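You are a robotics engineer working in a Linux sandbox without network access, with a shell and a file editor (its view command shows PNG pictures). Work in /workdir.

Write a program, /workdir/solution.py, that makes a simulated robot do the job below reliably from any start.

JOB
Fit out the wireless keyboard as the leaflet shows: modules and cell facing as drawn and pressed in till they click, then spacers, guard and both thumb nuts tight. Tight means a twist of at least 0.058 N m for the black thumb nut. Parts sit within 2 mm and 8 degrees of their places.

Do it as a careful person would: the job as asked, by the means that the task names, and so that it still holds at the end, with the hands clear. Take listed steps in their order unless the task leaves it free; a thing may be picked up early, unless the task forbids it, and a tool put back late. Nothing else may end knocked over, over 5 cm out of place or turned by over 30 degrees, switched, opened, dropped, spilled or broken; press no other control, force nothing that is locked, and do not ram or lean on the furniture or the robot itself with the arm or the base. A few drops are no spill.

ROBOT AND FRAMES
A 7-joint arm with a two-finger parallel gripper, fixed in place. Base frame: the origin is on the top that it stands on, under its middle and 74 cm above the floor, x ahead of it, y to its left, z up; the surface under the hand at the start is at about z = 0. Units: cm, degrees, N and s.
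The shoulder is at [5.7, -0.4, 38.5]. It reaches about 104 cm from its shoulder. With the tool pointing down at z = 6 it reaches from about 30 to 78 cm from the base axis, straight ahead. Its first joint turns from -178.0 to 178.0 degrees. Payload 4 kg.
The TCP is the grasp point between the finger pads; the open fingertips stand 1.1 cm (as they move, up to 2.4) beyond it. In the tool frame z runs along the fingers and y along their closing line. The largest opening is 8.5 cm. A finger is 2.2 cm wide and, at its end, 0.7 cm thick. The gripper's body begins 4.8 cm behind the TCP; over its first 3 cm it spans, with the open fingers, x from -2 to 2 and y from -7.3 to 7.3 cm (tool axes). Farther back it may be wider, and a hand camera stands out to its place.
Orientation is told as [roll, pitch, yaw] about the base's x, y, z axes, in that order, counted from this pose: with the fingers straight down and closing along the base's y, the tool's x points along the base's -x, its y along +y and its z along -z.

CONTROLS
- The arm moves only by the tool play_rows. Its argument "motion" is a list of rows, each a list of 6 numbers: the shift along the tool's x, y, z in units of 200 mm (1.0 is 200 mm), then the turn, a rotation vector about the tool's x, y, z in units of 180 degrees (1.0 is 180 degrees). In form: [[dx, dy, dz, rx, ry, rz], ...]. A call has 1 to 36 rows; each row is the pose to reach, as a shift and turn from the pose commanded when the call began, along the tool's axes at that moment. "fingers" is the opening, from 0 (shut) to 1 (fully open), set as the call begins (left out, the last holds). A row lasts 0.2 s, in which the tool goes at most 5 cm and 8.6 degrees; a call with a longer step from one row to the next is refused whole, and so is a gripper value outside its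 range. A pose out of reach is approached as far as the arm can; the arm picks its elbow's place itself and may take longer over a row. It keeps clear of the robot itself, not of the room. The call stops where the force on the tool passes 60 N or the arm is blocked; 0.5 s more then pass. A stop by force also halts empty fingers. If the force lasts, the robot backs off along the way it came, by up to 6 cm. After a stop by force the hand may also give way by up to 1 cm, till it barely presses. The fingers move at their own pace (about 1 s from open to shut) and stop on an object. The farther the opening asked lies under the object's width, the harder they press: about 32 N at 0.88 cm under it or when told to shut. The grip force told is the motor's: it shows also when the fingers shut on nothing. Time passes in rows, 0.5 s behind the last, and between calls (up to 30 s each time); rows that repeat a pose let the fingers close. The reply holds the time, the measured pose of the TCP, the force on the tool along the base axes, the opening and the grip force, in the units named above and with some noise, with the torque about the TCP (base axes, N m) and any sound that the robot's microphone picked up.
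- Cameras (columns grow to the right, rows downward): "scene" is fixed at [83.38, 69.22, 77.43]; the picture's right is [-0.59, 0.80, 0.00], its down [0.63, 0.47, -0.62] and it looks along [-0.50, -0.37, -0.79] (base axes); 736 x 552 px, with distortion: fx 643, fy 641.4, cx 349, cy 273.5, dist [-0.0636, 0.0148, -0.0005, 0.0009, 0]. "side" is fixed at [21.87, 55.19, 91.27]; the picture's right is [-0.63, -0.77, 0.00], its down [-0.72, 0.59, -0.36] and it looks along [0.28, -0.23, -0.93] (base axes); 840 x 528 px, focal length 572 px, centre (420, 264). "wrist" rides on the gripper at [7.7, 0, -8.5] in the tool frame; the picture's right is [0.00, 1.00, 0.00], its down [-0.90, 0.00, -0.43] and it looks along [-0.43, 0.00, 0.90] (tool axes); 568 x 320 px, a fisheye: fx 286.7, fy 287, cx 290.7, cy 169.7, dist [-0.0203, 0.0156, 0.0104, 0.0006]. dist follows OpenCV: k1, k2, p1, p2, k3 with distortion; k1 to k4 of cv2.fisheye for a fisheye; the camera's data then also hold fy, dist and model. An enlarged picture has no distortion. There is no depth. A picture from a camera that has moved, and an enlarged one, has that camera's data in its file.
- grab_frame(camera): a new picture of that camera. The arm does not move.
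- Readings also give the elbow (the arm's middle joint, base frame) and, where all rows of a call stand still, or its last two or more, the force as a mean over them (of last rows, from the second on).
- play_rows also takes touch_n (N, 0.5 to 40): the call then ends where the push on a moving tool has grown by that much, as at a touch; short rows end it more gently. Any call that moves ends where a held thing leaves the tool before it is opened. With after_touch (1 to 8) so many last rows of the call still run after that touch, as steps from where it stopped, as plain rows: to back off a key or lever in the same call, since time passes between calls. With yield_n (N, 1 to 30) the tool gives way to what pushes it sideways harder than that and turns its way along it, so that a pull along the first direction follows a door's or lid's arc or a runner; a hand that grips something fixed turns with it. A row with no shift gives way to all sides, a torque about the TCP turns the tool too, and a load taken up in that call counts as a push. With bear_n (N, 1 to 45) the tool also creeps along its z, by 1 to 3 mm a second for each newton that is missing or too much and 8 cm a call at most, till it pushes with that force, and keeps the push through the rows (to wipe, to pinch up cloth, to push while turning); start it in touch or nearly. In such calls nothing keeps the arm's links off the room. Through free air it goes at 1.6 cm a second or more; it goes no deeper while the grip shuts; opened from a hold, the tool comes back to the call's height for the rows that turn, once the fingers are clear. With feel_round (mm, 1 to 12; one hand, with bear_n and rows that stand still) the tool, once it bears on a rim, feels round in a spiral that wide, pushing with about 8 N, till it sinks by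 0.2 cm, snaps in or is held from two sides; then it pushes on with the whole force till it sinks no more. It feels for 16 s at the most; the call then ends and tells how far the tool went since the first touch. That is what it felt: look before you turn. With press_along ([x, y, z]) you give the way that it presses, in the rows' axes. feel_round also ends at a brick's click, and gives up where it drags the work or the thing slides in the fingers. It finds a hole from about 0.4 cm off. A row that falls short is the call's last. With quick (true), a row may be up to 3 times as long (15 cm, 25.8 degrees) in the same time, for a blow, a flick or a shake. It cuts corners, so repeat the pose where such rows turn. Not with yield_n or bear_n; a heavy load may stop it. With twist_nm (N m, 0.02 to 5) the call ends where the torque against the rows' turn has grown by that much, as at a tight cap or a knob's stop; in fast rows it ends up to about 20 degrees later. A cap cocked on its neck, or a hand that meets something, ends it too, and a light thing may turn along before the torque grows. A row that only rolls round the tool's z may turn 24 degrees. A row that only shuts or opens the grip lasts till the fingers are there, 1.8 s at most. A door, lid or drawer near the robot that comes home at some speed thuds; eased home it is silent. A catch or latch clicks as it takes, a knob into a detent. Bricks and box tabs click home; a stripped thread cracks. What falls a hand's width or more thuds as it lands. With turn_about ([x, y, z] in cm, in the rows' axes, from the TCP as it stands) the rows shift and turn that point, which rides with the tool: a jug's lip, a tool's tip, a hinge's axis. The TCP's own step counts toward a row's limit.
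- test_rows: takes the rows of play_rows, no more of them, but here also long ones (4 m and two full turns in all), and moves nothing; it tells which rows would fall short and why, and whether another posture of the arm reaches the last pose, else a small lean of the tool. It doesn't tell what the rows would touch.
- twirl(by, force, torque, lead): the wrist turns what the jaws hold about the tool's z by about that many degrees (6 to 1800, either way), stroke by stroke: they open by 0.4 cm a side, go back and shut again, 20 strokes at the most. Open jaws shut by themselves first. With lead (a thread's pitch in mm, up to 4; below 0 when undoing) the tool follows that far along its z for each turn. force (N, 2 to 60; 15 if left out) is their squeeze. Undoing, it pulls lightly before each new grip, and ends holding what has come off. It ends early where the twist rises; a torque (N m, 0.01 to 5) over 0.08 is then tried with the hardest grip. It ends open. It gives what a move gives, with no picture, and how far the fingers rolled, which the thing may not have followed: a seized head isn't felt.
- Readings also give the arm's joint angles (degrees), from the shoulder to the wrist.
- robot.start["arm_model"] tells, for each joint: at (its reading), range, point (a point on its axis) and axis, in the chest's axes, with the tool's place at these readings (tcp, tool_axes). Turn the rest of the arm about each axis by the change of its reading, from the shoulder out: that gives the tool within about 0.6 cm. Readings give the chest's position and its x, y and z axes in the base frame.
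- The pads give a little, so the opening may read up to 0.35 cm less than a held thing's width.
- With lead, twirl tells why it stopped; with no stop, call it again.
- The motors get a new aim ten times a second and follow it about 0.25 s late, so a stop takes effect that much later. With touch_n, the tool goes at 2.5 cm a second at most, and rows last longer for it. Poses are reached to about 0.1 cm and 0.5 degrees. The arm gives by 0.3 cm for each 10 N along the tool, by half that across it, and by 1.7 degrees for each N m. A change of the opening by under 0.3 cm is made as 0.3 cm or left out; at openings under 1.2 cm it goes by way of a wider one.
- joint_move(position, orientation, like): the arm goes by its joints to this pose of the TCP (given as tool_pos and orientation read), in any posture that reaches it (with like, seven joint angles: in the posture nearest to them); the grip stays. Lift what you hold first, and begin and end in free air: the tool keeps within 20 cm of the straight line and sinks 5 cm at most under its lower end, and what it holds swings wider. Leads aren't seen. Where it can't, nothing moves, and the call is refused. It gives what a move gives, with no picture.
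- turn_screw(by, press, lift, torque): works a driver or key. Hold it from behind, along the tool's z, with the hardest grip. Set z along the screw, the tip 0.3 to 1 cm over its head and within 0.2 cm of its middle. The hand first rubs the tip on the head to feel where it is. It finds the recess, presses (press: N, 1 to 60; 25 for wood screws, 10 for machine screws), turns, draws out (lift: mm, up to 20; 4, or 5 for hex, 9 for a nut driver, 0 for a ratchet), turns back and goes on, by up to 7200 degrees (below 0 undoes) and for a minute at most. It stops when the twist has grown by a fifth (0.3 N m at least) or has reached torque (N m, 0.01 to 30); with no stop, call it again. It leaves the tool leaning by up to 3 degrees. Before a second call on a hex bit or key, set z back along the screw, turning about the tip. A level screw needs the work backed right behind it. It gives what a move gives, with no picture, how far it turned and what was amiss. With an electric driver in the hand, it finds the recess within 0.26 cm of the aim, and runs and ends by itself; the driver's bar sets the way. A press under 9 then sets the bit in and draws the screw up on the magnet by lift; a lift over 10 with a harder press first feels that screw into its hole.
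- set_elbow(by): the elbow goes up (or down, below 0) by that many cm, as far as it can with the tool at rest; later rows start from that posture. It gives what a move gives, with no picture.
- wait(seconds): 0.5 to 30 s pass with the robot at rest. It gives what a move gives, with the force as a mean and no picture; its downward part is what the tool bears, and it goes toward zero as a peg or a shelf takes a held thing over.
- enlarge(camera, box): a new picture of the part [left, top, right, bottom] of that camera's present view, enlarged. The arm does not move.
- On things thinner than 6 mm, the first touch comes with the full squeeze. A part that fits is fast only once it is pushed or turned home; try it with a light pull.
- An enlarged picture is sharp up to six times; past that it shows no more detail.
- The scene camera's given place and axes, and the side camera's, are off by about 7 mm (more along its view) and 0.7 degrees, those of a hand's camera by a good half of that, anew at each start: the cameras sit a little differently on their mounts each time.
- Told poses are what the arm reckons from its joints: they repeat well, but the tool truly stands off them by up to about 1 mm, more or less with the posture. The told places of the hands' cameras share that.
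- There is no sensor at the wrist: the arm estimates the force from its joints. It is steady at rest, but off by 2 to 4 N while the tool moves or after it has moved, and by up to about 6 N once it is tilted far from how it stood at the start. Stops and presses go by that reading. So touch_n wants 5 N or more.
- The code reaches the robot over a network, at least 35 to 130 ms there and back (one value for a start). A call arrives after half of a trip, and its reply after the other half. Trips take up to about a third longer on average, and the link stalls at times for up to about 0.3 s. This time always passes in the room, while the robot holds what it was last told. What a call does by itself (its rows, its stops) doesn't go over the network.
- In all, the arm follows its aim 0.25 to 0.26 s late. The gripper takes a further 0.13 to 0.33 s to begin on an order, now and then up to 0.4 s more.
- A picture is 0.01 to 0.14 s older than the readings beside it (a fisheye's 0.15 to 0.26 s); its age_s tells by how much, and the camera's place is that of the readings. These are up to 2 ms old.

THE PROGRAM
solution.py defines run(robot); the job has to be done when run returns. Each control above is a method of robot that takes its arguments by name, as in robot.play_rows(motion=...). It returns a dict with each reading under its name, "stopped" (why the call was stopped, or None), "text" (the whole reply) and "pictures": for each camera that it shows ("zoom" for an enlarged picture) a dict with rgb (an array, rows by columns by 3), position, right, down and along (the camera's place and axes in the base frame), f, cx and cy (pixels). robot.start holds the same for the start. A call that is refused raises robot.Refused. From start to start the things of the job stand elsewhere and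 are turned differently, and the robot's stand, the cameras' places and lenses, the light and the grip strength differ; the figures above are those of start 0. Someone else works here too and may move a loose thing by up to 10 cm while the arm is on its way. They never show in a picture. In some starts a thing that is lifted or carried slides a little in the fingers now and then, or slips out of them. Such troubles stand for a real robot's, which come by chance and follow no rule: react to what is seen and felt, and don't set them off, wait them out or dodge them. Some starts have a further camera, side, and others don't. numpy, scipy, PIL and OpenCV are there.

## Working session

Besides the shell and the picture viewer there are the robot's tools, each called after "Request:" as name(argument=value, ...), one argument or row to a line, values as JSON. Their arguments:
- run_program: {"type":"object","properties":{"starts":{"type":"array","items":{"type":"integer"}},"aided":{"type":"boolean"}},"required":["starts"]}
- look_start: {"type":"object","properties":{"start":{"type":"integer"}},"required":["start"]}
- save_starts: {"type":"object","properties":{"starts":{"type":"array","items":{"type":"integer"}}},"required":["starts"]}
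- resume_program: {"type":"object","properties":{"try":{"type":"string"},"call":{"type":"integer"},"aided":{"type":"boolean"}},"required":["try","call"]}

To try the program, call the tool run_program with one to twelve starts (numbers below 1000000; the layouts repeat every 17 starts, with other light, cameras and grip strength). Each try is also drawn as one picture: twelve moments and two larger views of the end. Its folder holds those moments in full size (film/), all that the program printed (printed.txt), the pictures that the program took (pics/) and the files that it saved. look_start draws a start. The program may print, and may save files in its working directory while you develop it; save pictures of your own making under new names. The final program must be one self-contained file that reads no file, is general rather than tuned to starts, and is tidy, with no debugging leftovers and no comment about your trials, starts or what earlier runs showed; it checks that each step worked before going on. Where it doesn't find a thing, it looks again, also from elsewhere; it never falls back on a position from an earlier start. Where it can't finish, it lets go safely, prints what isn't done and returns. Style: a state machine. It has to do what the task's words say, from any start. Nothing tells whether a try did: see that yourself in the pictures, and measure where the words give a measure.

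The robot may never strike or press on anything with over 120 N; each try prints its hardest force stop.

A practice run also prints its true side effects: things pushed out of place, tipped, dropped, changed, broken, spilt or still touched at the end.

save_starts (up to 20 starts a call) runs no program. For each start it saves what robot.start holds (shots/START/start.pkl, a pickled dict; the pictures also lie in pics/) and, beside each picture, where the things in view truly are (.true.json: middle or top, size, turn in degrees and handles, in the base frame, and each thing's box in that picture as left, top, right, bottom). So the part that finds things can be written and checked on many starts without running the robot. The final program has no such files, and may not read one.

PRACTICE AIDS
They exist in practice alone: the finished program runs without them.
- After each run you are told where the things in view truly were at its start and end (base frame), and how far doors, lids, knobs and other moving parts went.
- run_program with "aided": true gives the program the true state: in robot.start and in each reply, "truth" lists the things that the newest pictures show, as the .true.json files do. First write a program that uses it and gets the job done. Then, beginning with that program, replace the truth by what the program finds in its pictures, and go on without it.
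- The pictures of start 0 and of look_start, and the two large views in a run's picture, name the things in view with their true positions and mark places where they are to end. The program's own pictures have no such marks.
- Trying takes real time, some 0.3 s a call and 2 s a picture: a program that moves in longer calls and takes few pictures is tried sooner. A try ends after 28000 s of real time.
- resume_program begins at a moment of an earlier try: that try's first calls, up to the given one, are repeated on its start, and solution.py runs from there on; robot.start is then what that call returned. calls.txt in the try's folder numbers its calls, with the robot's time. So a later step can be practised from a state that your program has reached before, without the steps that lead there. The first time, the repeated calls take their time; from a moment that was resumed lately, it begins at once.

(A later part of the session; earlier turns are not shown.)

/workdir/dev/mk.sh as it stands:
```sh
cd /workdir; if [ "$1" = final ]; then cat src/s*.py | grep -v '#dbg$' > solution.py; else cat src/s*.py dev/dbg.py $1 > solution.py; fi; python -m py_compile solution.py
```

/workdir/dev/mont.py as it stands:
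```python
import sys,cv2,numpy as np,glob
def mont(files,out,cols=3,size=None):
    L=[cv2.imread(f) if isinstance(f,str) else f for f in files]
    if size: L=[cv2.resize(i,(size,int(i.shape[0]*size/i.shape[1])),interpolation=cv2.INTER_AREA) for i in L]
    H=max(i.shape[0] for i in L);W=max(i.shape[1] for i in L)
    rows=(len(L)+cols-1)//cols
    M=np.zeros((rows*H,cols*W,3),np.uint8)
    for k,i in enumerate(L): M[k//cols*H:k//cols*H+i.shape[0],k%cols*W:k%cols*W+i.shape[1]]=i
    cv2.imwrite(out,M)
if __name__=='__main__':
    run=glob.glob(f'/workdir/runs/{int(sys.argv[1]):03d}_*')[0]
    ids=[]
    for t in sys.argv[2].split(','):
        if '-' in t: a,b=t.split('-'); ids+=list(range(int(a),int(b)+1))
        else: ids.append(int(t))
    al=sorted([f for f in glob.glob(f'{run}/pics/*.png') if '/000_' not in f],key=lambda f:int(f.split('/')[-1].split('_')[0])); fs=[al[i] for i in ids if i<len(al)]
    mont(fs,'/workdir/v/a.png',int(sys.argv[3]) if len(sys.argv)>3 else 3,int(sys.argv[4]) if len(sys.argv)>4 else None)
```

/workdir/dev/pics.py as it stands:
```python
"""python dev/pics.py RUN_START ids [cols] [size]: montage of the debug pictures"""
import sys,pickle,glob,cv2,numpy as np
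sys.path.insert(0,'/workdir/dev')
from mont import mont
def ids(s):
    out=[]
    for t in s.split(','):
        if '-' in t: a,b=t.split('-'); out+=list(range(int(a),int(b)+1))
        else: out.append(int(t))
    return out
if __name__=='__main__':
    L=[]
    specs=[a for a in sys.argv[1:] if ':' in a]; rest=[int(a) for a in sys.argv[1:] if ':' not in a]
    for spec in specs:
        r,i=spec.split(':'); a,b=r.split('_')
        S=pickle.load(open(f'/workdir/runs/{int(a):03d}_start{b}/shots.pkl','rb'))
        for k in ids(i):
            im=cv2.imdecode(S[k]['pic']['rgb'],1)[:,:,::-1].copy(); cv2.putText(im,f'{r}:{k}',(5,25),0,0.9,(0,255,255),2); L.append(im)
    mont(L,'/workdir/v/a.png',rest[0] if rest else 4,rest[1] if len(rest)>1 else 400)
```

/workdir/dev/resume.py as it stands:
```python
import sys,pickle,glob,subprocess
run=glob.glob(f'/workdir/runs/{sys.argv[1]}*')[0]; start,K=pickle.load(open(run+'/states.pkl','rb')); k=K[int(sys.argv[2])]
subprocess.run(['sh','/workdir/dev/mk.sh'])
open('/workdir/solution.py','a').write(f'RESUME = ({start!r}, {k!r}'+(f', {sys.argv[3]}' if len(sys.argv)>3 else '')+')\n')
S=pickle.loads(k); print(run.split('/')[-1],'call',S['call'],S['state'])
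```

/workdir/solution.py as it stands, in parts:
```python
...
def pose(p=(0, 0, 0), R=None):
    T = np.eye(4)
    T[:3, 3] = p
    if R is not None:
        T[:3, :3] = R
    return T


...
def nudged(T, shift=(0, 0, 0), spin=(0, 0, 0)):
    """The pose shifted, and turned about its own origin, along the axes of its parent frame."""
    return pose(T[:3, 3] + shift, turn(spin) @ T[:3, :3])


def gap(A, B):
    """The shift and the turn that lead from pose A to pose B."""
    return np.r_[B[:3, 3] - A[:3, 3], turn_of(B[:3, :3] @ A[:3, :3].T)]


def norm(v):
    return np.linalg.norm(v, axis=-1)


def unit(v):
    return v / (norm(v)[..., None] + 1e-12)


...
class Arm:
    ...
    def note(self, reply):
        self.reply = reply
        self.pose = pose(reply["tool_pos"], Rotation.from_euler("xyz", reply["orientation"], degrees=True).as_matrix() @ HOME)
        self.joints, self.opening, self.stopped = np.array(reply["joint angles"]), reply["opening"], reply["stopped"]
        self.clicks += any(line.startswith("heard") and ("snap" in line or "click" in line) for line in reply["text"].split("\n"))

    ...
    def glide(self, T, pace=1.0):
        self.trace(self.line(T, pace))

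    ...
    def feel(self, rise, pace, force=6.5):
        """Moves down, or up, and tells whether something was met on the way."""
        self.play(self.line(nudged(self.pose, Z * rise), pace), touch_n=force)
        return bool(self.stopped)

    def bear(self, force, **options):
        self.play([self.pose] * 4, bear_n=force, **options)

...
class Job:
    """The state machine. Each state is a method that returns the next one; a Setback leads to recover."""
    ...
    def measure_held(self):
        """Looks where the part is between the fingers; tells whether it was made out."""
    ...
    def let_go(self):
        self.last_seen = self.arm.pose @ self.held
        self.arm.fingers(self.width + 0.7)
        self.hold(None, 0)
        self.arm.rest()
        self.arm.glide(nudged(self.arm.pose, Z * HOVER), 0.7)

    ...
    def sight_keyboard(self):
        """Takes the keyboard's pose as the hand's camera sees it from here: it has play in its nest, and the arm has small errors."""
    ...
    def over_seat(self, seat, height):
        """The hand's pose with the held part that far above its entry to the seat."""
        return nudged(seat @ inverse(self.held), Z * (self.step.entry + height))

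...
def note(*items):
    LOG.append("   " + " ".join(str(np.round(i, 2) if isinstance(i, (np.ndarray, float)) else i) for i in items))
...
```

```bash
cd /workdir; python dev/pics.py 29_3:54-58,68,69,86,87,94,102,114 4 400; awk '/== \[20\]/,/== \[22\]/' runs/029_start3/trace.txt | cut -c1-260;  awk '/== \[38\]/,/== \[39\]/' runs/029_start3/trace.txt | cut -c1-260; awk '/== \[60\]/,/== \[62\]/' runs/029_start3/trace.txt | cut -c1-260
```

```text
== [20] set_down
221 t=372.6 play_rows 17 [-0.01  0.01  0.95  0.    0.    0.  ] {'touch_n': 6.5} -> [42.67, 33.85, 5.59] [-0.5, 0.9, -89.7] F[-0.9, -1.7, 0.5] M[0.28, -0.14, 0.06] o=1.61 stopped in row 14: the force on the tool changed by as much as was asked; the commanded po
222 t=374.2 play_rows 3 [0. 0. 0. 0. 0. 0.] {'fingers': 0.27} -> [42.73, 33.8, 5.59] [-0.3, 0.8, -89.6] F[-0.7, -2.3, 0.7] M[0.3, -0.02, 0.01] o=2.29  
223 t=375.4 wait 0  {'seconds': 0.5} -> [42.74, 33.8, 5.6] [-0.3, 0.8, -89.7] F[-0.7, -2.4, 0.8] M[0.31, -0.03, 0.02] o=2.29  
224 t=377.2 play_rows 6 [ 0.05 -0.02 -3.5   0.    0.    0.  ] {} -> [42.73, 33.74, 9.1] [-0.3, 0.8, -89.7] F[-0.7, -0.6, -0.3] M[0.06, -0.16, -0.06] o=2.29  
225 t=378.4 wait 0  {'seconds': 0.5} -> [42.73, 33.74, 9.07] [-0.3, 0.8, -89.6] F[-0.7, -0.6, -0.3] M[0.07, -0.15, -0.06] o=2.29  
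== [21] recover
== [22] locate
== [38] set_down
363 t=625.1 play_rows 18 [ 0.   -0.    0.96  0.    0.    0.  ] {'touch_n': 6.5} -> [42.66, 33.82, 5.65] [0.2, -0.1, 89.4] F[-2.5, -0.3, 1.6] M[0.1, -0.32, 0.09] o=1.61 stopped in row 13: the force on the tool changed by as much as was asked; the commanded pose
364 t=626.7 play_rows 3 [0. 0. 0. 0. 0. 0.] {'fingers': 0.27} -> [42.75, 33.78, 5.67] [0.2, -0.1, 89.4] F[-1.5, -0.9, 1.1] M[0.05, -0.26, 0.08] o=2.29  
365 t=627.9 wait 0  {'seconds': 0.5} -> [42.75, 33.78, 5.67] [0.2, -0.1, 89.4] F[-1.5, -0.9, 1.1] M[0.04, -0.27, 0.07] o=2.29  
366 t=629.7 play_rows 6 [-0.01  0.01 -3.5   0.    0.    0.  ] {} -> [42.72, 33.85, 9.15] [0.2, -0.1, 89.4] F[-1.2, -0.4, 0.4] M[-0.08, -0.21, 0.03] o=2.29  
367 t=630.9 wait 0  {'seconds': 0.5} -> [42.72, 33.84, 9.14] [0.2, -0.1, 89.4] F[-1.3, -0.3, 0.3] M[-0.09, -0.22, 0.04] o=2.29  
== [39] recover
== [60] set_down
503 t=843.1 play_rows 18 [ 0.01 -0.03  0.96  0.    0.    0.  ] {'touch_n': 6.5} -> [38.94, 33.9, 5.57] [1.6, -0.6, -89.5] F[-0.9, -0.4, 2.7] M[0.16, -0.29, 0.06] o=1.4 stopped in row 12: the force on the tool changed by as much as was asked; the commanded pose
504 t=844.1 play_rows 2 [-0.09 -0.03 -0.18  0.12  0.59  0.03] {} -> [38.94, 33.8, 5.79] [1.5, 0.1, -89.5] F[-0.1, -0.5, 2.0] M[0.11, -0.22, -0.02] o=1.4  
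505 t=846.6 play_rows 15 [-0.   -0.02  0.81  0.    0.    0.  ] {'touch_n': 6.5} -> [38.93, 33.79, 5.62] [1.5, 0.1, -89.5] F[-0.4, -0.5, 2.5] M[0.16, -0.27, -0.02] o=1.4 stopped in row 9: the force on the tool changed by as much as was asked; the commanded pose
506 t=848.2 play_rows 3 [0. 0. 0. 0. 0. 0.] {'fingers': 0.25} -> [38.87, 33.72, 5.57] [1.4, 0.1, -89.5] F[-1.1, -0.7, 0.9] M[0.18, -0.22, 0.0] o=2.08  
507 t=849.4 wait 0  {'seconds': 0.5} -> [38.87, 33.73, 5.58] [1.5, 0.1, -89.5] F[-1.0, -0.6, 0.9] M[0.16, -0.21, 0.0] o=2.08  
508 t=851.2 play_rows 6 [ 0.01  0.09 -3.5   0.    0.    0.  ] {} -> [38.86, 33.71, 9.11] [1.5, 0.1, -89.5] F[0.0, -1.5, -1.3] M[0.27, 0.0, -0.05] o=2.08  
509 t=852.4 wait 0  {'seconds': 0.5} -> [38.85, 33.7, 9.09] [1.4, 0.1, -89.5] F[0.0, -1.5, -1.3] M[0.27, 0.01, -0.05] o=2.08  
== [61] recover
511 t=855.9 play_rows 13 [ 0.01  0.09 -3.5   0.    0.    0.  ] {'touch_n': 12} -> [38.85, 33.74, 12.61] [1.5, 0.1, -89.5] F[-1.6, -2.6, 0.0] M[0.43, -0.33, -0.1] o=2.08  
== [62] locate
```

View /workdir/v/a.png

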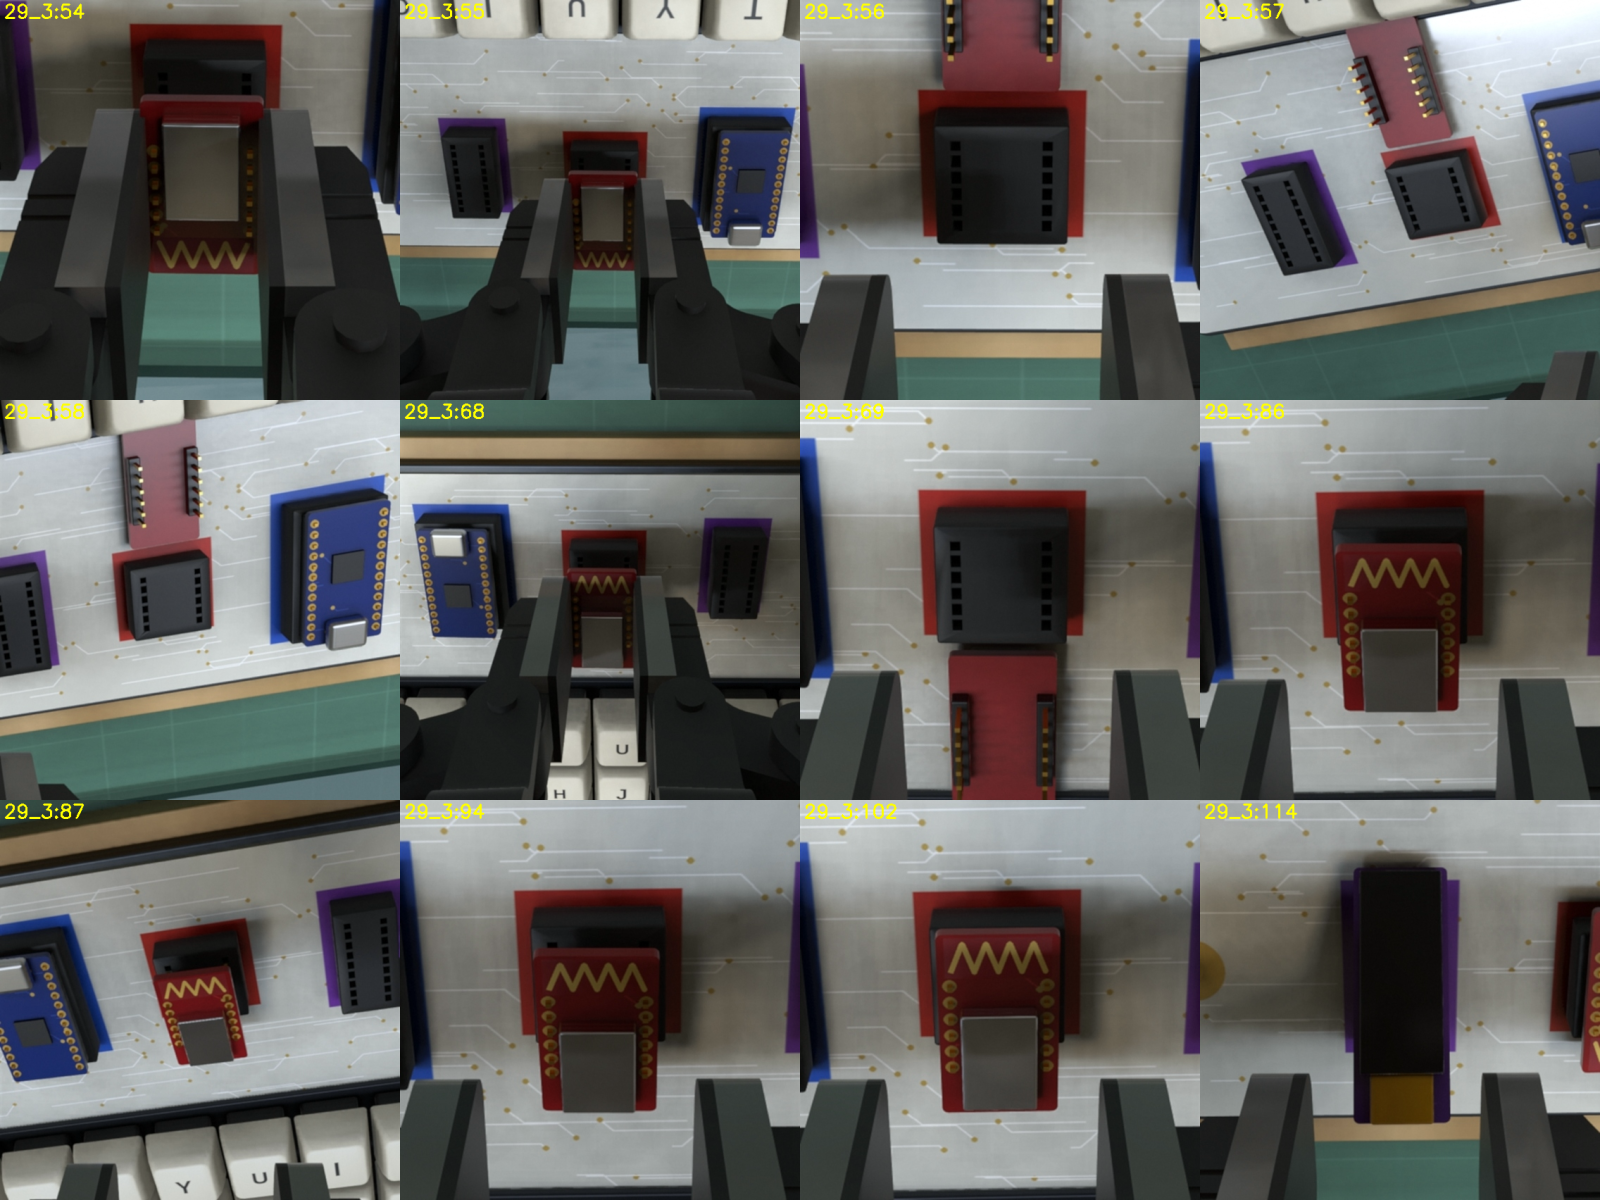

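```bash
cd /workdir; ls runs/029_start3 runs/021_start1; sed -n '215,300p' runs/029_start3/log.txt | cut -c1-200; for s in 0 1 2 3 4 5; do echo == $s; grep -E "push_in (blue|red|purple|cell)|touch (True|False)|bear |snap|eased" runs/021_start$s/log.txt | head -60 | cut -c1-110 | awk '{printf "%s;", $0} /eased/{print ""}' | sed -E 's/ +/ /g; s/== \[[0-9]+\] call [0-9]+ push_in//; s/t=[0-9]+//; s/touch True//; s/entry [0-9.]+//' | cut -c1-330; done
```

```text
runs/021_start1:
calls.txt
film
film.png
log.txt
pics
printed.txt
shots.pkl
solution.py
states.pkl

runs/029_start3:
calls.txt
film
film.png
log.txt
pics
printed.txt
shots.pkl
solution.py
states.pkl
trace.txt
   keyboard support 0.92 [ 0.01 -0.01 -0.  ] [ 0.04  0.01 -0.    0.    0.01  0.09]
   == [66] call 540 set_down purple module t=898
   touch True landing 0.43 [ 0.03  0.07  0.48  0.21 -0.03 -0.19]
   touch True landing 0.43 [-0.01 -0.05  0.46 -0.19  0.17 -0.19] (pic 122)
   stands support 0.44 [-0.01  0.01 -0.    0.06 -0.43  0.72]
   == [67] call 548 press_home purple module t=912
   top 0.86
!! press_home: the fingers met something on the way down
   == [68] call 551 recover purple module t=919
   == [69] call 552 locate purple module t=922 (pic 123) (pic 124)
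   examine purple module: credit 4.40 support 0.72 tilt 23 yaw 178 [38.96 34.13  3.63] 2
   == [70] call 558 pick purple module t=928
   grasp width 1.4 open 2.5 lean 23 work 0.0 cost 0.36 (pic 125)
   hover support 0.77 [ 0.    0.02  0.    0.   -0.03 -0.14]
   shut 1.4 30.1 (pic 126)
   held support 0.78 [ 0.01  0.02 -0.02 -0.65 -0.88 -0.23]
   == [71] call 568 bring purple module t=947
   == [72] call 570 line_up purple module t=950 (pic 127)
   held support 0.78 [-0.01  0.01  0.01 -0.49  0.06  0.24] (pic 128)
   held support 0.79 [ 0.01  0.   -0.01 -0.25 -0.06 -0.07] (pic 129)
   keyboard support 0.90 [-0.03  0.01 -0.01] [ 0.01  0.02 -0.01  0.    0.    0.06]
   == [73] call 580 set_down purple module t=961
   touch True landing 0.43 [0.01 0.04 0.44 0.11 0.29 0.03] (pic 130)
   stands support 0.66 [-0.04 -0.    0.01 -0.93 -0.01 -0.26]
   == [74] call 586 press_home purple module t=970
   top 0.44
   bear 16 0.38 [-2.4, -4.9, 17.5]
   bear 24 0.35 [-3.7, -6.3, 23.9]
!!     ['heard: snap']
   bear 30 -0.17 [-3.8, -6.9, 29.2]
   eased -0.1 [1.4, -1.4, 3.7]
   == [75] call 595 check purple module t=987 (pic 131)
   stands support 0.79 [ 0.02  0.03 -0.03  0.71 -0.3  -0.02]
   == [76] call 597 begin_step cell t=988
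   == [77] call 597 pick cell t=988
   grasp width 1.4 open 2.5 lean 0 work 0.0 cost 0.01 (pic 132)
   hover support 0.70 [ 0.01  0.    0.01 -0.05 -0.04  0.07]
   shut 1.4 29.8 (pic 133)
   held support 0.72 [ 0.08  0.02 -0.03  0.03  1.32  0.53]
   == [78] call 611 bring cell t=1011
   == [79] call 613 line_up cell t=1015 (pic 134)
   held support 0.70 [-0.03 -0.01  0.01 -0.02 -1.   -0.18] (pic 135)
   held support 0.81 [ 0.03  0.01 -0.04  0.05  0.35  0.05] (pic 136)
   keyboard support 0.84 [0.01 0.03 0.01] [ 0.02  0.06  0.01  0.01 -0.01 -0.05]
   == [80] call 621 set_down cell t=1024
   touch True landing 0.49 [0.01 0.02 0.63 0.04 0.   0.08] (pic 137)
   stands support 0.72 [ 0.03 -0.11 -0.   -0.77 -0.03 -0.08]
   == [81] call 627 press_home cell t=1032
   top 0.5
!!     ['heard: snap']
   bear 16 0.03 [-2.6, -3.0, 11.9]
   eased 0.08 [-1.6, -0.8, 3.4]
   == [82] call 635 check cell t=1048 (pic 138)
   stands support 0.75 [-0.02 -0.07  0.   -0.21 -0.08  0.03]
   == [83] call 637 begin_step left spacer t=1049
   == [84] call 637 pick left spacer t=1049
   grasp width 1.2 open 2.3 lean 0 work 0.0 cost 0.05 (pic 139)
   hover support 0.00 [-0.03 -0.01  0.    0.   -0.    0.01]
!! pick: the left spacer is not where it was
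   == [85] call 642 recover left spacer t=1059
   == [86] call 643 locate left spacer t=1062 (pic 140) (pic 141)
   examine left spacer: credit -0.00 support 0.00 tilt 158 yaw -27 [38.69 31.61  2.9 ] 3 (pic 142) (pic 143) (pic 144) (pic 145)
   examine left spacer: credit 1.34 support 0.94 tilt 180 yaw 139 [25.17 30.13  2.  ] 1
   == [87] call 661 pick left spacer t=1089
   grasp width 1.2 open 2.3 lean 0 work 0.0 cost 0.00 (pic 146)
   hover support 0.85 [ 0.03 -0.03  0.01  0.03 -0.02 -0.25]
   shut 1.05 30.0 (pic 147)
   held support 0.85 [-0.03 -0.01 -0.02  0.14  0.55 17.  ]
   == [88] call 674 bring left spacer t=1108
   == [89] call 676 line_up left spacer t=1113 (pic 148)
   held support 0.87 [ 0.02  0.   -0.03 -0.1  -0.05 -0.53] (pic 149)
   held support 0.89 [-0.01  0.    0.01 -0.01 -0.13 -0.13] (pic 150)
   keyboard support 0.85 [0.01 0.02 0.  ] [ 0.03  0.07  0.    0.   -0.   -0.06]
   == [90] call 684 set_down left spacer t=1122
   touch True landing 0 [ 0.05 -0.02  0.03  0.   -0.01 -0.02]
   == [91] call 688 check left spacer t=1133 (pic 151)
   stands support 0.91 [ 0.03 -0.04  0.01 -0.04  0.08  0.59]
   == [92] call 690 begin_step right spacer t=1134
   == [93] call 690 pick right spacer t=1134
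   grasp width 1.2 open 2.3 lean 0 work 0.0 cost 0.00 (pic 152)
   hover support 0.89 [0.03 0.01 0.   0.01 0.05 0.12]
   shut 1.21 29.3 (pic 153)
   held support 1.00 [ 0.02  0.05 -0.04 -0.31 -0.19  0.34]
   == [94] call 702 bring right spacer t=1152
   == [95] call 704 line_up right spacer t=1156 (pic 154)
   held support 0.95 [ 0.   -0.    0.01 -0.1   0.1  -0.46] (pic 155)
== 0
  blue module ;  height 0.49  [-0.02 0.05 0.49 -0.07 0.37 -0.3 ]; bear 12 5.69 [-3.7, -3.1, 12.9];!! ['heard: snap']; bear 20 5.35 [-5.6, -5.0, 17.0]; eased 5.35 [-2.1, -1.6, 3.6];
  red module ;  height 0.82  [0.04 0.01 0.82 0.14 0.04 0.12]; bear 12 6.25 [-1.7, -2.4, 12.4]; bear 20 6.24 [-3.5, -4.0, 20.0]; bear 25 6.22 [-4.2, -6.3, 24.7]; bear 30 6.22 [-4.4, -6.7, 29.8]; eased 6.24 [1.5, 0.3, 1.9];
  red module ;  height 0.44  [0. 0.11 0.44 0.12 0.27 0.02]; bear 12 5.94 [-1.3, -4.1, 13.2]; bear 20 5.93 [-2.9, -5.7, 19.3]; bear 25 5.92 [-4.2, -7.1, 25.1]; bear 30 5.91 [-4.0, -7.1, 28.3]; eased 5.91 [1.0, -1.7, 3.4];
  red module ;  height 0.50  [ 0.01 0.08 0.5 -0.08 0.32 0.04]; bear 12 5.83 [-0.5, -2.4, 11.8]; bear 20 5.82 [-2.3, -4.3, 19.7];!! ['heard: snap']; bear 25 5.35 [-2.8, -5.1, 22.9]; eased 5.35 [2.9, 0.2, 3.5];
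  purple module ;  height 0.43  [ 0.02 0.06 0.43 0.24 0.33 -0.04]; bear 12 5.85 [-2.3, -2.0, 11.3]; bear 20 5.85 [-4.1, -4.1, 19.6]; bear 25 5.83 [-5.1, -5.2, 23.8]; bear 30 5.44 [-5.0, -7.2, 25.1]; eased 5.42 [-0.1, -1.8, 3.0];
  purple module ;  height 0.45  [-0.02 0.05 0.45 -0.03 0.23 -0.06]; bear 12 5.8 [-0.8, -1.2, 12.4]; bear 20 5.78 [-2.2, -2.8, 18.6]; bear 25 5.74 [-3.7, -4.7, 24.6];!! ['heard: snap']; bear 30 5.26 [-4.7, -5.5, 29.4]; eased 5.27 [0.9, 0.6, 2.7];
  cell ;  height 0.65  [ 0.04 0. 0.65 -0.06 0.06 0.2 ];!! ['heard: snap']; bear 12 5.3 [-1.6, -0.6, 8.2]; eased 5.3 [0.1, 0.5, 3.3];
  height 0.04  [-0. 0.03 0.04 -0.11 0.26 -0.06]; touch True height 0.08 entry 2.89 [ 0.03 -0.04 0.08 -0.06 0.16 -0.04]; touch True height 0.02 entry 0.89 [ 0.02 0.06 0.02 0.04 -0.01 0.22]; touch True height 0.42 entry 0.59 [ 0.02 -0.02 0.42 -0.17 0.31 -0.16]; touch True height 0.44 entry 0.59 [ 0.01 0.04 0.44 -0.13 -0.15 -0.07];
== 1
  blue module ;  height 0.57  [-0.02 0.08 0.57 0.12 -0.02 0.11]; bear 12 5.93 [-2.8, -2.3, 12.9]; bear 20 5.92 [-5.1, -4.3, 20.7]; bear 25 5.92 [-6.1, -5.3, 24.4];!! ['heard: snap']; bear 30 5.33 [-5.2, -5.3, 20.5]; eased 5.33 [0.0, 0.2, 2.6];
  red module ;  height 0.54  [-0.02 0.05 0.54 0.21 0. 0. ]; bear 12 5.86 [-2.3, -0.6, 11.9];!! ['heard: snap']; bear 20 5.41 [-1.7, -1.5, 12.4]; eased 5.41 [0.6, 0.9, 3.1];
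  purple module ;  height 0.45  [ 0.02 0.08 0.45 -0.1 -0.1 0.07]; bear 12 5.92 [-2.3, -2.2, 11.5]; bear 20 5.91 [-2.9, -3.6, 19.2]; bear 25 5.88 [-4.1, -5.1, 25.0]; bear 30 5.36 [-4.8, -5.7, 26.2]; eased 5.36 [0.1, -0.6, 3.7];
  purple module ;  height 0.51  [-0.02 0.07 0.51 0.21 -0.09 -0.11]; bear 12 5.83 [-2.6, -2.5, 13.3]; bear 20 5.81 [-3.0, -4.0, 20.7];!! ['heard: snap']; bear 25 5.35 [-4.7, -4.3, 19.8]; eased 5.35 [-1.4, -0.5, 3.4];
  cell ;  height 0.49  [ 0.03 -0.01 0.49 0.19 -0.38 0.37]; bear 12 5.32 [-1.6, -1.2, 8.7];!! ['heard: snap']; bear 20 5.04 [-3.7, -3.7, 18.8]; eased 5.05 [2.8, 0.7, 2.7];
  height 0.04  [ 0.04 -0.01 0.04 -0.1 -0.06 -0.24]; touch True height 0.00 entry 2.89 [-0.01 0.01 0. 0.2 0.1 -0.17]; touch True height -0.04 entry 0.89 [ 0.01 0.05 -0.04 -0.25 0.15 0.05]; touch True height 0.41 entry 0.59 [ 0.01 -0.01 0.41 -0.12 0.19 0.04]; touch True height 0.44 entry 0.59 [-0.01 -0.01 0.44 0.18 -0.02 0.07];
== 2
  blue module ;  height 0.53  [-0.02 0. 0.53 0.37 -0.01 0.11]; bear 12 5.91 [-2.8, -0.6, 11.3];!! ['heard: snap']; bear 20 5.48 [-4.0, -1.1, 14.7]; eased 5.48 [-0.2, -0.4, 2.3];
  red module ;  height 0.39  [-0.02 -0. 0.39 -0.13 -0.06 0.11]; bear 12 5.81 [-3.0, -0.3, 11.2];!! ['heard: snap']; bear 20 5.41 [-5.3, -2.3, 16.5]; eased 5.41 [1.8, -1.9, 3.3];
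  purple module ;  height 0.52  [ 0.07 -0.05 0.52 -0.28 -0.29 -0.07]; bear 12 5.89 [-5.0, 0.3, 13.4]; bear 20 5.88 [-8.1, -0.4, 20.7]; bear 25 5.8 [-9.2, -0.5, 23.1]; bear 30 5.37 [-11.3, -0.5, 29.3]; eased 5.38 [-0.7, 3.4, 2.0];
  purple module ;  height 0.55  [ 0.03 -0.03 0.55 -0.06 -0.18 0.08]; bear 12 5.99 [-4.9, -1.2, 12.3]; bear 20 5.99 [-7.9, -1.8, 19.7]; bear 25 5.98 [-10.0, -2.3, 25.1];!! ['heard: snap']; bear 30 5.43 [-11.1, -2.9, 28.8]; eased 5.44 [-1.2, -0.4, 3.6];
  cell ;  height 0.62  [ 0.02 -0.01 0.62 -0.23 -0.16 -0.1 ]; bear 12 5.48 [-3.2, -1.5, 11.1];!! ['heard: snap']; bear 20 5.07 [-5.5, -0.9, 19.3]; eased 5.07 [-0.8, -2.1, 4.5];
  height 0.06  [ 0.03 0. 0.06 -0.39 0.01 0.17];
== 3
  blue module ;  height 0.52  [ 0.02 0.02 0.52 -0.16 -0.26 -0.44]; bear 12 5.82 [-2.6, -2.4, 11.3]; bear 20 5.81 [-4.8, -4.4, 19.3]; bear 25 5.76 [-6.0, -5.6, 23.2];!! ['heard: snap']; bear 30 5.31 [-8.1, -6.5, 29.1]; eased 5.33 [-1.0, -1.1, 3.5];
  red module ;  height 0.24  [-0.05 0.02 0.24 0.33 0.32 -0.01]; bear 12 5.91 [-2.5, -4.8, 11.8]; bear 20 5.9 [-4.5, -6.8, 19.8]; bear 25 5.87 [-5.8, -8.0, 25.1]; bear 30 5.8 [-7.0, -9.1, 29.6]; eased 5.8 [-0.9, -2.9, 4.4];
  red module ;  height 0.49  [0.02 0.11 0.49 0.06 0.02 0.35]; bear 12 5.89 [-1.6, -3.2, 11.9]; bear 20 5.85 [-4.3, -6.3, 20.6];!! ['heard: snap']; bear 25 5.28 [-3.8, -5.0, 17.5]; eased 5.28 [-0.1, -1.6, 2.4];
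  purple module ;  height 0.46  [ 0.02 0.02 0.46 -0.13 -0.12 -0.03]; bear 12 5.79 [-3.6, -3.8, 12.6]; bear 20 5.78 [-5.2, -5.6, 19.5]; bear 25 5.45 [-5.0, -5.4, 19.6]; bear 30 5.25 [-7.3, -7.4, 30.4]; eased 5.25 [-1.2, -0.2, 3.0];
  purple module ;  height 0.47  [ 0.01 0.02 0.47 -0.1 -0.09 -0.06]; bear 12 5.82 [-2.6, -2.2, 11.2]; bear 20 5.81 [-5.3, -5.5, 20.4];!! ['heard: snap']; bear 25 5.3 [-4.3, -6.0, 21.5]; eased 5.3 [-0.7, -1.9, 2.7];
  cell ;  height 0.68  [ 0.01 0.06 0.68 0.02 -0.03 0.23]; bear 12 5.46 [-1.8, -2.1, 10.4];!! ['heard: snap']; bear 20 5.01 [-4.3, -4.0, 18.2]; eased 5.01 [1.5, 0.9, 2.1];
  height 0.01  [ 0.02 0.06 0.01 0. -0.43 -0.2 ];
== 4
  blue module ;  height 0.53  [ 0.07 -0.07 0.53 -0.26 -0.03 -0.26]; bear 12 5.85 [-1.4, -1.2, 11.4]; bear 20 5.82 [-5.1, -1.6, 21.3]; bear 25 5.75 [-7.1, -1.7, 24.2];!! ['heard: snap']; bear 30 5.32 [-7.3, -3.2, 28.9]; eased 5.33 [1.2, -1.6, 2.0];
  red module ;  height 0.19  [-0.03 0.04 0.19 0.06 0.01 -0.05]; bear 12 5.9 [-3.8, -1.3, 12.3]; bear 20 5.9 [-6.7, -0.5, 19.9]; bear 25 5.9 [-8.7, -1.0, 25.6]; bear 30 5.88 [-9.2, -1.1, 30.5]; eased 5.91 [0.3, 1.0, 3.6];
  red module ;  height 0.60  [-0.04 -0.03 0.6 0.2 -0.39 0.14]; bear 12 5.87 [-2.4, -3.7, 13.3];!! ['heard: snap']; bear 20 5.36 [-0.9, -3.2, 13.3]; eased 5.36 [3.7, -2.0, 3.6];
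  purple module ;  height 0.43  [ 0.02 -0.05 0.43 0.06 -0.04 0.11]; bear 12 5.84 [-3.9, -1.1, 12.7]; bear 20 5.83 [-7.0, -1.7, 20.2]; bear 25 5.53 [-9.5, -1.4, 20.4]; bear 30 5.29 [-12.4, -2.4, 30.9]; eased 5.29 [-1.8, 0.4, 2.8];
  purple module ;  height 0.45  [ 0. -0.02 0.45 -0.18 -0.15 -0.28]; bear 12 5.84 [-2.9, -2.8, 12.1]; bear 20 5.81 [-5.6, -3.6, 19.4];!! ['heard: snap']; bear 25 5.36 [-4.2, -3.5, 18.0]; eased 5.36 [1.4, -2.0, 3.7];
  cell ;  height 0.47  [ 0.01 0.04 0.47 0.1 -0.08 -0.07]; bear 12 5.4 [-1.6, -1.9, 12.2];!! ['heard: snap']; bear 20 5.02 [-3.3, -1.5, 18.6]; eased 5.03 [1.7, -0.8, 2.4];
== 5
  blue module ;  height 0.52  [ 0.01 -0.04 0.52 0.05 -0.15 -0.34]; bear 12 5.93 [-1.8, -0.8, 11.7];!! ['heard: snap']; bear 20 5.45 [-3.7, -2.5, 15.4]; eased 5.45 [0.6, -3.1, 2.6];
  red module ;  height 0.32  [-0.03 -0.03 0.32 -0.09 0.15 0.08]; bear 12 5.94 [-3.4, 0.2, 12.9]; bear 20 5.93 [-6.4, 0.7, 20.5]; bear 25 5.91 [-8.4, 0.2, 26.1]; bear 30 5.84 [-9.7, 0.1, 29.6]; eased 5.84 [0.8, 1.1, 1.5];
  red module ;  height 0.88  [ 0.04 -0.05 0.88 -0.07 -0.18 -0.14]; bear 12 6.41 [-3.1, 0.6, 11.6]; bear 20 6.38 [-5.9, 1.0, 19.4]; bear 25 6.36 [-8.1, 0.6, 25.0];!! ['heard: snap']; bear 30 5.79 [-6.7, 0.4, 27.2]; eased 5.83 [0.8, 2.3, 3.9];
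  purple module ;  height 0.50  [ 0.01 0. 0.5 -0.05 0.1 -0.03]; bear 12 5.93 [-1.2, -1.0, 11.9]; bear 20 5.86 [-4.6, -1.7, 19.5];!! ['heard: snap']; bear 25 5.42 [-5.2, -2.1, 24.0]; eased 5.42 [1.8, -0.3, 3.3];
  cell ;  height 0.45  [-0.05 0.07 0.45 -0.13 -0.15 0.11]; bear 12 5.53 [-2.0, 1.5, 11.9];!! ['heard: snap']; bear 20 5.04 [-3.7, 1.7, 18.3]; eased 5.04 [0.6, 2.7, 3.7];
  height 0.06  [ 0.09 -0.01 0.06 -0.17 -0.42 -0.32]; touch True height 0.11 entry 2.89 [-0.03 0.02 0.11 -0.11 -0.1 -0.21]; touch True height 0.00 entry 0.89 [ 0.07 0.03 0. -0.03 -0.04 -0.1 ]; touch True height 0.44 entry 0.59 [ 0.02 -0.02 0.44 -0.07 0.17 0.08]; touch True height 0.47 entry 0.59 [-0.04 -0.02 0.47 0.16 -0.35 0.27]
```

```bash
cd /workdir; cat > dev/x_press.py <<'EOF'

def set_down(self):
    self.arm.feel(-1.0, 0.06)
    e = gap(self.placed, self.arm.pose @ self.held); note("land", e, self.arm.reply["force"])
    inward = unit((self.pilot.kinematics.shoulder - self.arm.pose[:3, 3]) * [1, 1, 0])
    along = (-Z + TILT * inward) @ self.arm.pose[:3, :3]
    opts = dict(A={}, B=dict(press_along=unit(along).tolist()), C=dict(yield_n=2))[MODE]
    for force in range(8, 36, 3):
        self.arm.bear(force, **opts)
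        note("bear", force, gap(self.placed, self.arm.pose @ self.held), self.arm.reply["force"], self.arm.reply["ft_torque"])
        if self.clicked: break
    self.arm.bear(4, **opts)
    note("eased", gap(self.placed, self.arm.pose @ self.held), self.arm.reply["force"])
    self.measure_held()
    self.let_go()
    return None
Job.set_down = set_down
EOF
python dev/resume.py 029_start3 60; cat dev/x_press.py >> solution.py; echo 'MODE, TILT = "A", 0' >> solution.py
```

```text
029_start3 call 502 set_down
```

Request:
resume_program(
  try="029_start3",
  call=502,
)

```text
start 3: the program ran to its end; ended at 859 s after 12 calls; force stops 0; side effects: none; picture: runs/030_start3/film.png
truly, at the start (base frame, cm): clear guard plate middle [45.0, 24.7, 1.9], turned 180.0 degrees; brass spacer middle [30.2, 43.6, 2.0], turned -84.0 degrees; brass spacer middle [32.7, 30.2, 2.0], turned 75.0 degrees; blue controller module middle [66.5, 43.7, 1.6], turned 13.0 degrees; red radio module middle [66.5, 26.6, 1.6], turned 127.0 degrees; purple display module middle [67.1, 34.2, 1.6], turned -102.0 degrees; green cell middle [60.1, 42.8, 1.7], turned -130.0 degrees; black thumb nut middle [24.4, 33.9, 1.7], turned -14.0 degrees; black thumb nut middle [20.9, 33.6, 1.7], turned 41.0 degrees; leaflet middle [51.7, 7.6, 13.3], turned -176.0 degrees
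truly, at the end (base frame, cm): clear guard plate middle [45.0, 24.7, 1.9], turned 180.0 degrees; brass spacer middle [30.2, 43.6, 2.0], turned -84.0 degrees; brass spacer middle [25.2, 30.1, 2.0], turned 109.0 degrees; blue controller module middle [46.6, 33.8, 3.0], turned 180.0 degrees; red radio module middle [42.7, 33.8, 2.8], turned -180.0 degrees; purple display module middle [39.0, 33.9, 3.1], turned -180.0 degrees; green cell middle [60.1, 42.8, 1.7], turned -130.0 degrees; black thumb nut middle [24.4, 33.9, 1.7], turned -14.0 degrees; black thumb nut middle [20.9, 33.6, 1.7], turned 41.0 degrees; wireless keyboard middle [45.0, 37.4, 3.0], turned -180.0 degrees; green kit board middle [45.0, 33.2, 1.0], turned 180.0 degrees; leaflet middle [51.7, 7.6, 13.3], turned -176.0 degrees
```

```bash
cd /workdir; cat runs/030_start3/log.txt; sed -i '$d' solution.py; echo 'MODE, TILT = "B", 0.2' >> solution.py
```

```text
   == [0] call 502 set_down purple module t=840
   land [ 0.03  0.04  0.56 -0.59 -0.12  0.02] [-0.9, -1.0, 3.1]
   bear 8 [ 0.03  0.04  0.56 -0.59 -0.12  0.02] [-2.1, -2.3, 9.0] [0.24, -0.21, 0.05]
   bear 11 [ 0.04  0.04  0.53 -0.39 -0.22  0.02] [-1.9, -1.7, 10.2] [0.24, -0.2, 0.05]
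   bear 14 [ 0.    0.08  0.45 -0.39 -0.12  0.02] [-2.6, -2.4, 13.1] [0.24, -0.21, 0.05]
   bear 17 [ 0.01  0.11  0.34 -0.39 -0.12  0.02] [-3.6, -3.4, 17.0] [0.23, -0.2, 0.05]
!!     ['heard: snap']
   bear 20 [ 0.04  0.11  0.2  -0.49 -0.12  0.02] [-3.2, -3.1, 19.4] [0.12, -0.08, 0.04]
   eased [ 0.04  0.11  0.2  -0.49 -0.12  0.02] [0.4, 1.2, 2.9] (pic 0)
   held support 0.78 [ 0.01 -0.   -0.01  0.11  0.3  -0.62]
```

Request:
resume_program(
  try="029_start3",
  call=502,
)

```text
start 3: the program ran to its end; ended at 859 s after 12 calls; force stops 0; side effects: none; picture: runs/031_start3/film.png
truly, at the start (base frame, cm): clear guard plate middle [45.0, 24.7, 1.9], turned 180.0 degrees; brass spacer middle [30.2, 43.6, 2.0], turned -84.0 degrees; brass spacer middle [32.7, 30.2, 2.0], turned 75.0 degrees; blue controller module middle [66.5, 43.7, 1.6], turned 13.0 degrees; red radio module middle [66.5, 26.6, 1.6], turned 127.0 degrees; purple display module middle [67.1, 34.2, 1.6], turned -102.0 degrees; green cell middle [60.1, 42.8, 1.7], turned -130.0 degrees; black thumb nut middle [24.4, 33.9, 1.7], turned -14.0 degrees; black thumb nut middle [20.9, 33.6, 1.7], turned 41.0 degrees; leaflet middle [51.7, 7.6, 13.3], turned -176.0 degrees
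truly, at the end (base frame, cm): clear guard plate middle [45.0, 24.7, 1.9], turned 180.0 degrees; brass spacer middle [30.2, 43.6, 2.0], turned -84.0 degrees; brass spacer middle [25.2, 30.1, 2.0], turned 109.0 degrees; blue controller module middle [46.6, 33.8, 3.0], turned 180.0 degrees; red radio module middle [42.7, 33.8, 2.8], turned -180.0 degrees; purple display module middle [39.0, 33.8, 3.1], turned -180.0 degrees; green cell middle [60.1, 42.8, 1.7], turned -130.0 degrees; black thumb nut middle [24.4, 33.9, 1.7], turned -14.0 degrees; black thumb nut middle [20.9, 33.6, 1.7], turned 41.0 degrees; wireless keyboard middle [45.0, 37.4, 3.0], turned -180.0 degrees; green kit board middle [45.0, 33.2, 1.0], turned 180.0 degrees; leaflet middle [51.7, 7.6, 13.3], turned -176.0 degrees
```

```bash
cd /workdir; cat runs/031_start3/log.txt; sed -i '$d' solution.py; echo 'MODE, TILT = "C", 0.2' >> solution.py
```

```text
   == [0] call 502 set_down purple module t=840
   land [ 0.03  0.04  0.56 -0.59 -0.12  0.02] [-0.9, -1.0, 3.1]
   bear 8 [ 0.04  0.03  0.56 -0.39 -0.22  0.02] [-1.8, -1.4, 8.6] [0.27, -0.25, 0.05]
   bear 11 [ 0.03  0.03  0.51 -0.39 -0.12  0.02] [-2.3, -1.6, 10.7] [0.21, -0.22, 0.03]
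   bear 14 [ 0.01  0.06  0.49 -0.39 -0.22  0.02] [-2.7, -1.5, 14.5] [0.21, -0.22, 0.04]
   bear 17 [ 0.04  0.08  0.34 -0.19 -0.32  0.12] [-2.9, -1.2, 17.2] [0.26, -0.24, 0.08]
!!     ['heard: snap']
   bear 20 [ 0.03  0.08  0.2  -0.29 -0.32  0.02] [-3.1, -2.6, 20.2] [0.22, -0.33, 0.05]
   eased [ 0.04  0.08  0.2  -0.29 -0.22  0.02] [-1.4, 0.9, 3.9] (pic 0)
   held support 0.78 [-0.01 -0.01  0.02  0.06 -0.02 -0.58]
```

Request:
resume_program(
  try="029_start3",
  call=502,
)

```text
start 3: the program ran to its end; ended at 859 s after 12 calls; force stops 0; side effects: none; picture: runs/032_start3/film.png
truly, at the start (base frame, cm): clear guard plate middle [45.0, 24.7, 1.9], turned 180.0 degrees; brass spacer middle [30.2, 43.6, 2.0], turned -84.0 degrees; brass spacer middle [32.7, 30.2, 2.0], turned 75.0 degrees; blue controller module middle [66.5, 43.7, 1.6], turned 13.0 degrees; red radio module middle [66.5, 26.6, 1.6], turned 127.0 degrees; purple display module middle [67.1, 34.2, 1.6], turned -102.0 degrees; green cell middle [60.1, 42.8, 1.7], turned -130.0 degrees; black thumb nut middle [24.4, 33.9, 1.7], turned -14.0 degrees; black thumb nut middle [20.9, 33.6, 1.7], turned 41.0 degrees; leaflet middle [51.7, 7.6, 13.3], turned -176.0 degrees
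truly, at the end (base frame, cm): clear guard plate middle [45.0, 24.7, 1.9], turned 180.0 degrees; brass spacer middle [30.2, 43.6, 2.0], turned -84.0 degrees; brass spacer middle [25.2, 30.1, 2.0], turned 109.0 degrees; blue controller module middle [46.6, 33.8, 3.0], turned 180.0 degrees; red radio module middle [42.7, 33.8, 2.8], turned -180.0 degrees; purple display module middle [39.0, 33.8, 3.1], turned -180.0 degrees; green cell middle [60.1, 42.8, 1.7], turned -130.0 degrees; black thumb nut middle [24.4, 33.9, 1.7], turned -14.0 degrees; black thumb nut middle [20.9, 33.6, 1.7], turned 41.0 degrees; wireless keyboard middle [45.0, 37.4, 3.0], turned -180.0 degrees; green kit board middle [45.0, 33.2, 1.0], turned 180.0 degrees; leaflet middle [51.7, 7.6, 13.3], turned -176.0 degrees
```

```bash
cd /workdir; cat runs/032_start3/log.txt
```

```text
   == [0] call 502 set_down purple module t=840
   land [ 0.03  0.04  0.56 -0.59 -0.12  0.02] [-0.9, -1.0, 3.1]
   bear 8 [ 0.03  0.04  0.56 -0.59 -0.12  0.02] [-2.1, -2.2, 8.9] [0.23, -0.22, 0.05]
   bear 11 [ 0.04  0.04  0.53 -0.39 -0.22  0.02] [-2.0, -1.6, 10.2] [0.22, -0.22, 0.06]
   bear 14 [ 0.    0.08  0.44 -0.39 -0.12  0.02] [-2.4, -1.8, 13.0] [0.2, -0.2, 0.06]
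   bear 17 [ 0.01  0.11  0.34 -0.39 -0.12  0.02] [-3.2, -2.8, 16.5] [0.16, -0.17, 0.07]
!!     ['heard: snap']
   bear 20 [ 0.04  0.1   0.2  -0.39 -0.22  0.02] [-2.7, -1.2, 18.4] [0.1, -0.1, 0.06]
   eased [ 0.04  0.1   0.2  -0.39 -0.22  0.02] [0.5, 2.2, 4.0] (pic 0)
   held support 0.80 [-0.   -0.01  0.   -0.01  0.18 -0.53]
```

```bash
cd /workdir; cat > dev/x_press.py <<'EOF'

def set_down(self):
    def where(): return gap(self.placed, self.arm.pose @ self.held)
    for want in ([0.1, 0, 0], [-0.1, 0, 0], [0, 0.1, 0], [0, -0.1, 0], [0.17, 0, 0], [-0.17, 0, 0], [0, 0.17, 0], [0, -0.17, 0], [0, 0, 0]):
        aim = np.array(want, float)
        for k in range(4):
            self.arm.glide(nudged(self.over_seat(self.placed, 0.25), aim), 0.3)
            self.arm.feel(-0.7, 0.06)
            e = where()[:3] - want
            if norm(e[:2]) < 0.03: break
            aim -= 0.6 * e * [1, 1, 0]
        note("land", want, where()[:3], self.arm.reply["force"])
        for force in (8, 13):
            self.arm.bear(force)
            note("   bear", force, where()[:3], self.arm.reply["force"])
        self.arm.bear(3)
        self.arm.glide(nudged(self.arm.pose, Z * 0.5), 0.2)
        note("   up", where()[:3], self.arm.reply["force"])
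    self.measure_held()
    self.sight_keyboard()
    self.todo = []; self.held = None; self.pilot.hub = None
    return None
Job.set_down = set_down
EOF
python dev/resume.py 029_start3 60; cat dev/x_press.py >> solution.py
```

```text
029_start3 call 502 set_down
```

Request:
resume_program(
  try="029_start3",
  call=502,
)

```text
start 3: the program ran to its end; ended at 1013 s after 103 calls; force stops 0; side effects: wb display is still touched; picture: runs/033_start3/film.png
truly, at the start (base frame, cm): clear guard plate middle [45.0, 24.7, 1.9], turned 180.0 degrees; brass spacer middle [30.2, 43.6, 2.0], turned -84.0 degrees; brass spacer middle [32.7, 30.2, 2.0], turned 75.0 degrees; blue controller module middle [66.5, 43.7, 1.6], turned 13.0 degrees; red radio module middle [66.5, 26.6, 1.6], turned 127.0 degrees; purple display module middle [67.1, 34.2, 1.6], turned -102.0 degrees; green cell middle [60.1, 42.8, 1.7], turned -130.0 degrees; black thumb nut middle [24.4, 33.9, 1.7], turned -14.0 degrees; black thumb nut middle [20.9, 33.6, 1.7], turned 41.0 degrees; leaflet middle [51.7, 7.6, 13.3], turned -176.0 degrees
truly, at the end (base frame, cm): clear guard plate middle [45.0, 24.7, 1.9], turned 180.0 degrees; brass spacer middle [30.2, 43.6, 2.0], turned -84.0 degrees; brass spacer middle [25.2, 30.1, 2.0], turned 109.0 degrees; blue controller module middle [46.7, 33.8, 3.0], turned 179.0 degrees; red radio module middle [42.7, 33.8, 2.8], turned 180.0 degrees; purple display module middle [39.1, 33.7, 4.0], turned -180.0 degrees; green cell middle [60.1, 42.8, 1.7], turned -130.0 degrees; black thumb nut middle [24.4, 33.9, 1.7], turned -14.0 degrees; black thumb nut middle [20.9, 33.6, 1.7], turned 41.0 degrees; green kit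 board middle [45.0, 33.2, 1.0], turned 180.0 degrees; wireless keyboard middle [45.1, 37.4, 3.0], turned 180.0 degrees; leaflet middle [51.7, 7.6, 13.3], turned -176.0 degrees
```

```bash
cd /workdir; cat runs/033_start3/log.txt
```

```text
   == [0] call 502 set_down purple module t=840
   land [0.1, 0, 0] [-0.    0.09  0.54] [0.6, -1.0, 3.0]
      bear 8 [0.01 0.09 0.55] [1.1, -2.2, 8.0]
      bear 13 [0.01 0.1  0.43] [-0.2, -3.6, 12.8]
      up [-0.13  0.06  0.85] [1.4, -1.6, 1.4]
   land [-0.1, 0, 0] [-0.08 -0.02  0.61] [-1.0, -1.4, 1.9]
      bear 8 [-0.08 -0.01  0.59] [-1.7, -1.8, 8.7]
      bear 13 [-0.08  0.06  0.51] [-2.5, -1.7, 11.8]
      up [-0.12 -0.09  0.96] [-2.2, -0.1, 0.0]
   land [0, 0.1, 0] [-0.05  0.15  0.56] [0.5, -1.0, 2.5]
      bear 8 [-0.04  0.16  0.55] [-1.7, -1.8, 8.7]
      bear 13 [-0.02  0.16  0.5 ] [-2.5, -2.4, 12.0]
      up [-0.01  0.04  0.95] [0.1, -1.0, 0.5]
   land [0, -0.1, 0] [ 0.01 -0.08  0.62] [-0.2, -0.7, 2.2]
      bear 8 [ 0.03 -0.07  0.61] [-1.1, -2.2, 8.7]
      bear 13 [ 0.03 -0.07  0.61] [-1.9, -3.1, 12.9]
      up [ 0.02 -0.04  1.1 ] [-0.7, -1.7, 1.3]
   land [0.17, 0, 0] [ 0.14 -0.05  0.64] [-0.5, -2.4, 2.6]
      bear 8 [ 0.15 -0.03  0.64] [-1.8, -4.0, 8.6]
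      bear 13 [ 0.15 -0.03  0.63] [-2.8, -5.0, 12.9]
      up [ 0.12 -0.07  1.09] [0.5, -2.1, 1.3]
   land [-0.17, 0, 0] [-0.23 -0.07  0.67] [0.2, -1.4, 3.4]
      bear 8 [-0.22 -0.06  0.66] [-1.0, -2.8, 9.6]
      bear 13 [-0.22 -0.05  0.66] [-1.5, -3.3, 11.6]
      up [-0.25 -0.1   1.22] [0.2, -0.7, 2.0]
   land [0, 0.17, 0] [-0.01  0.15  0.58] [-3.3, -1.0, 2.6]
      bear 8 [-0.01  0.16  0.55] [-6.1, -2.1, 7.8]
      bear 13 [-0.01  0.15  0.46] [-6.5, -3.3, 12.4]
      up [0.24 0.11 0.94] [-1.3, -0.5, 0.7]
   land [0, -0.17, 0] [-0.02 -0.16  0.62] [-0.3, -2.3, 2.2]
      bear 8 [-0.   -0.15  0.62] [-1.4, -3.5, 8.5]
      bear 13 [-0.   -0.14  0.61] [-2.3, -4.3, 12.9]
      up [-0.04 -0.17  1.16] [-1.2, -1.1, -0.4]
   land [0, 0, 0] [ 0.11 -0.06  0.6 ] [-0.4, -2.2, 2.0]
      bear 8 [ 0.11 -0.06  0.6 ] [-1.6, -3.3, 8.2]
      bear 13 [ 0.11 -0.05  0.59] [-2.8, -4.6, 14.4]
      up [ 0.09 -0.07  1.12] [-0.9, -2.2, 0.1] (pic 0)
   held support 0.64 [-0.03 -0.03 -0.   -0.41 -0.8  -0.62] (pic 1)
   keyboard support 0.90 [0.01 0.03 0.01] [ 0.04  0.03  0.01  0.    0.01 -0.07]
```

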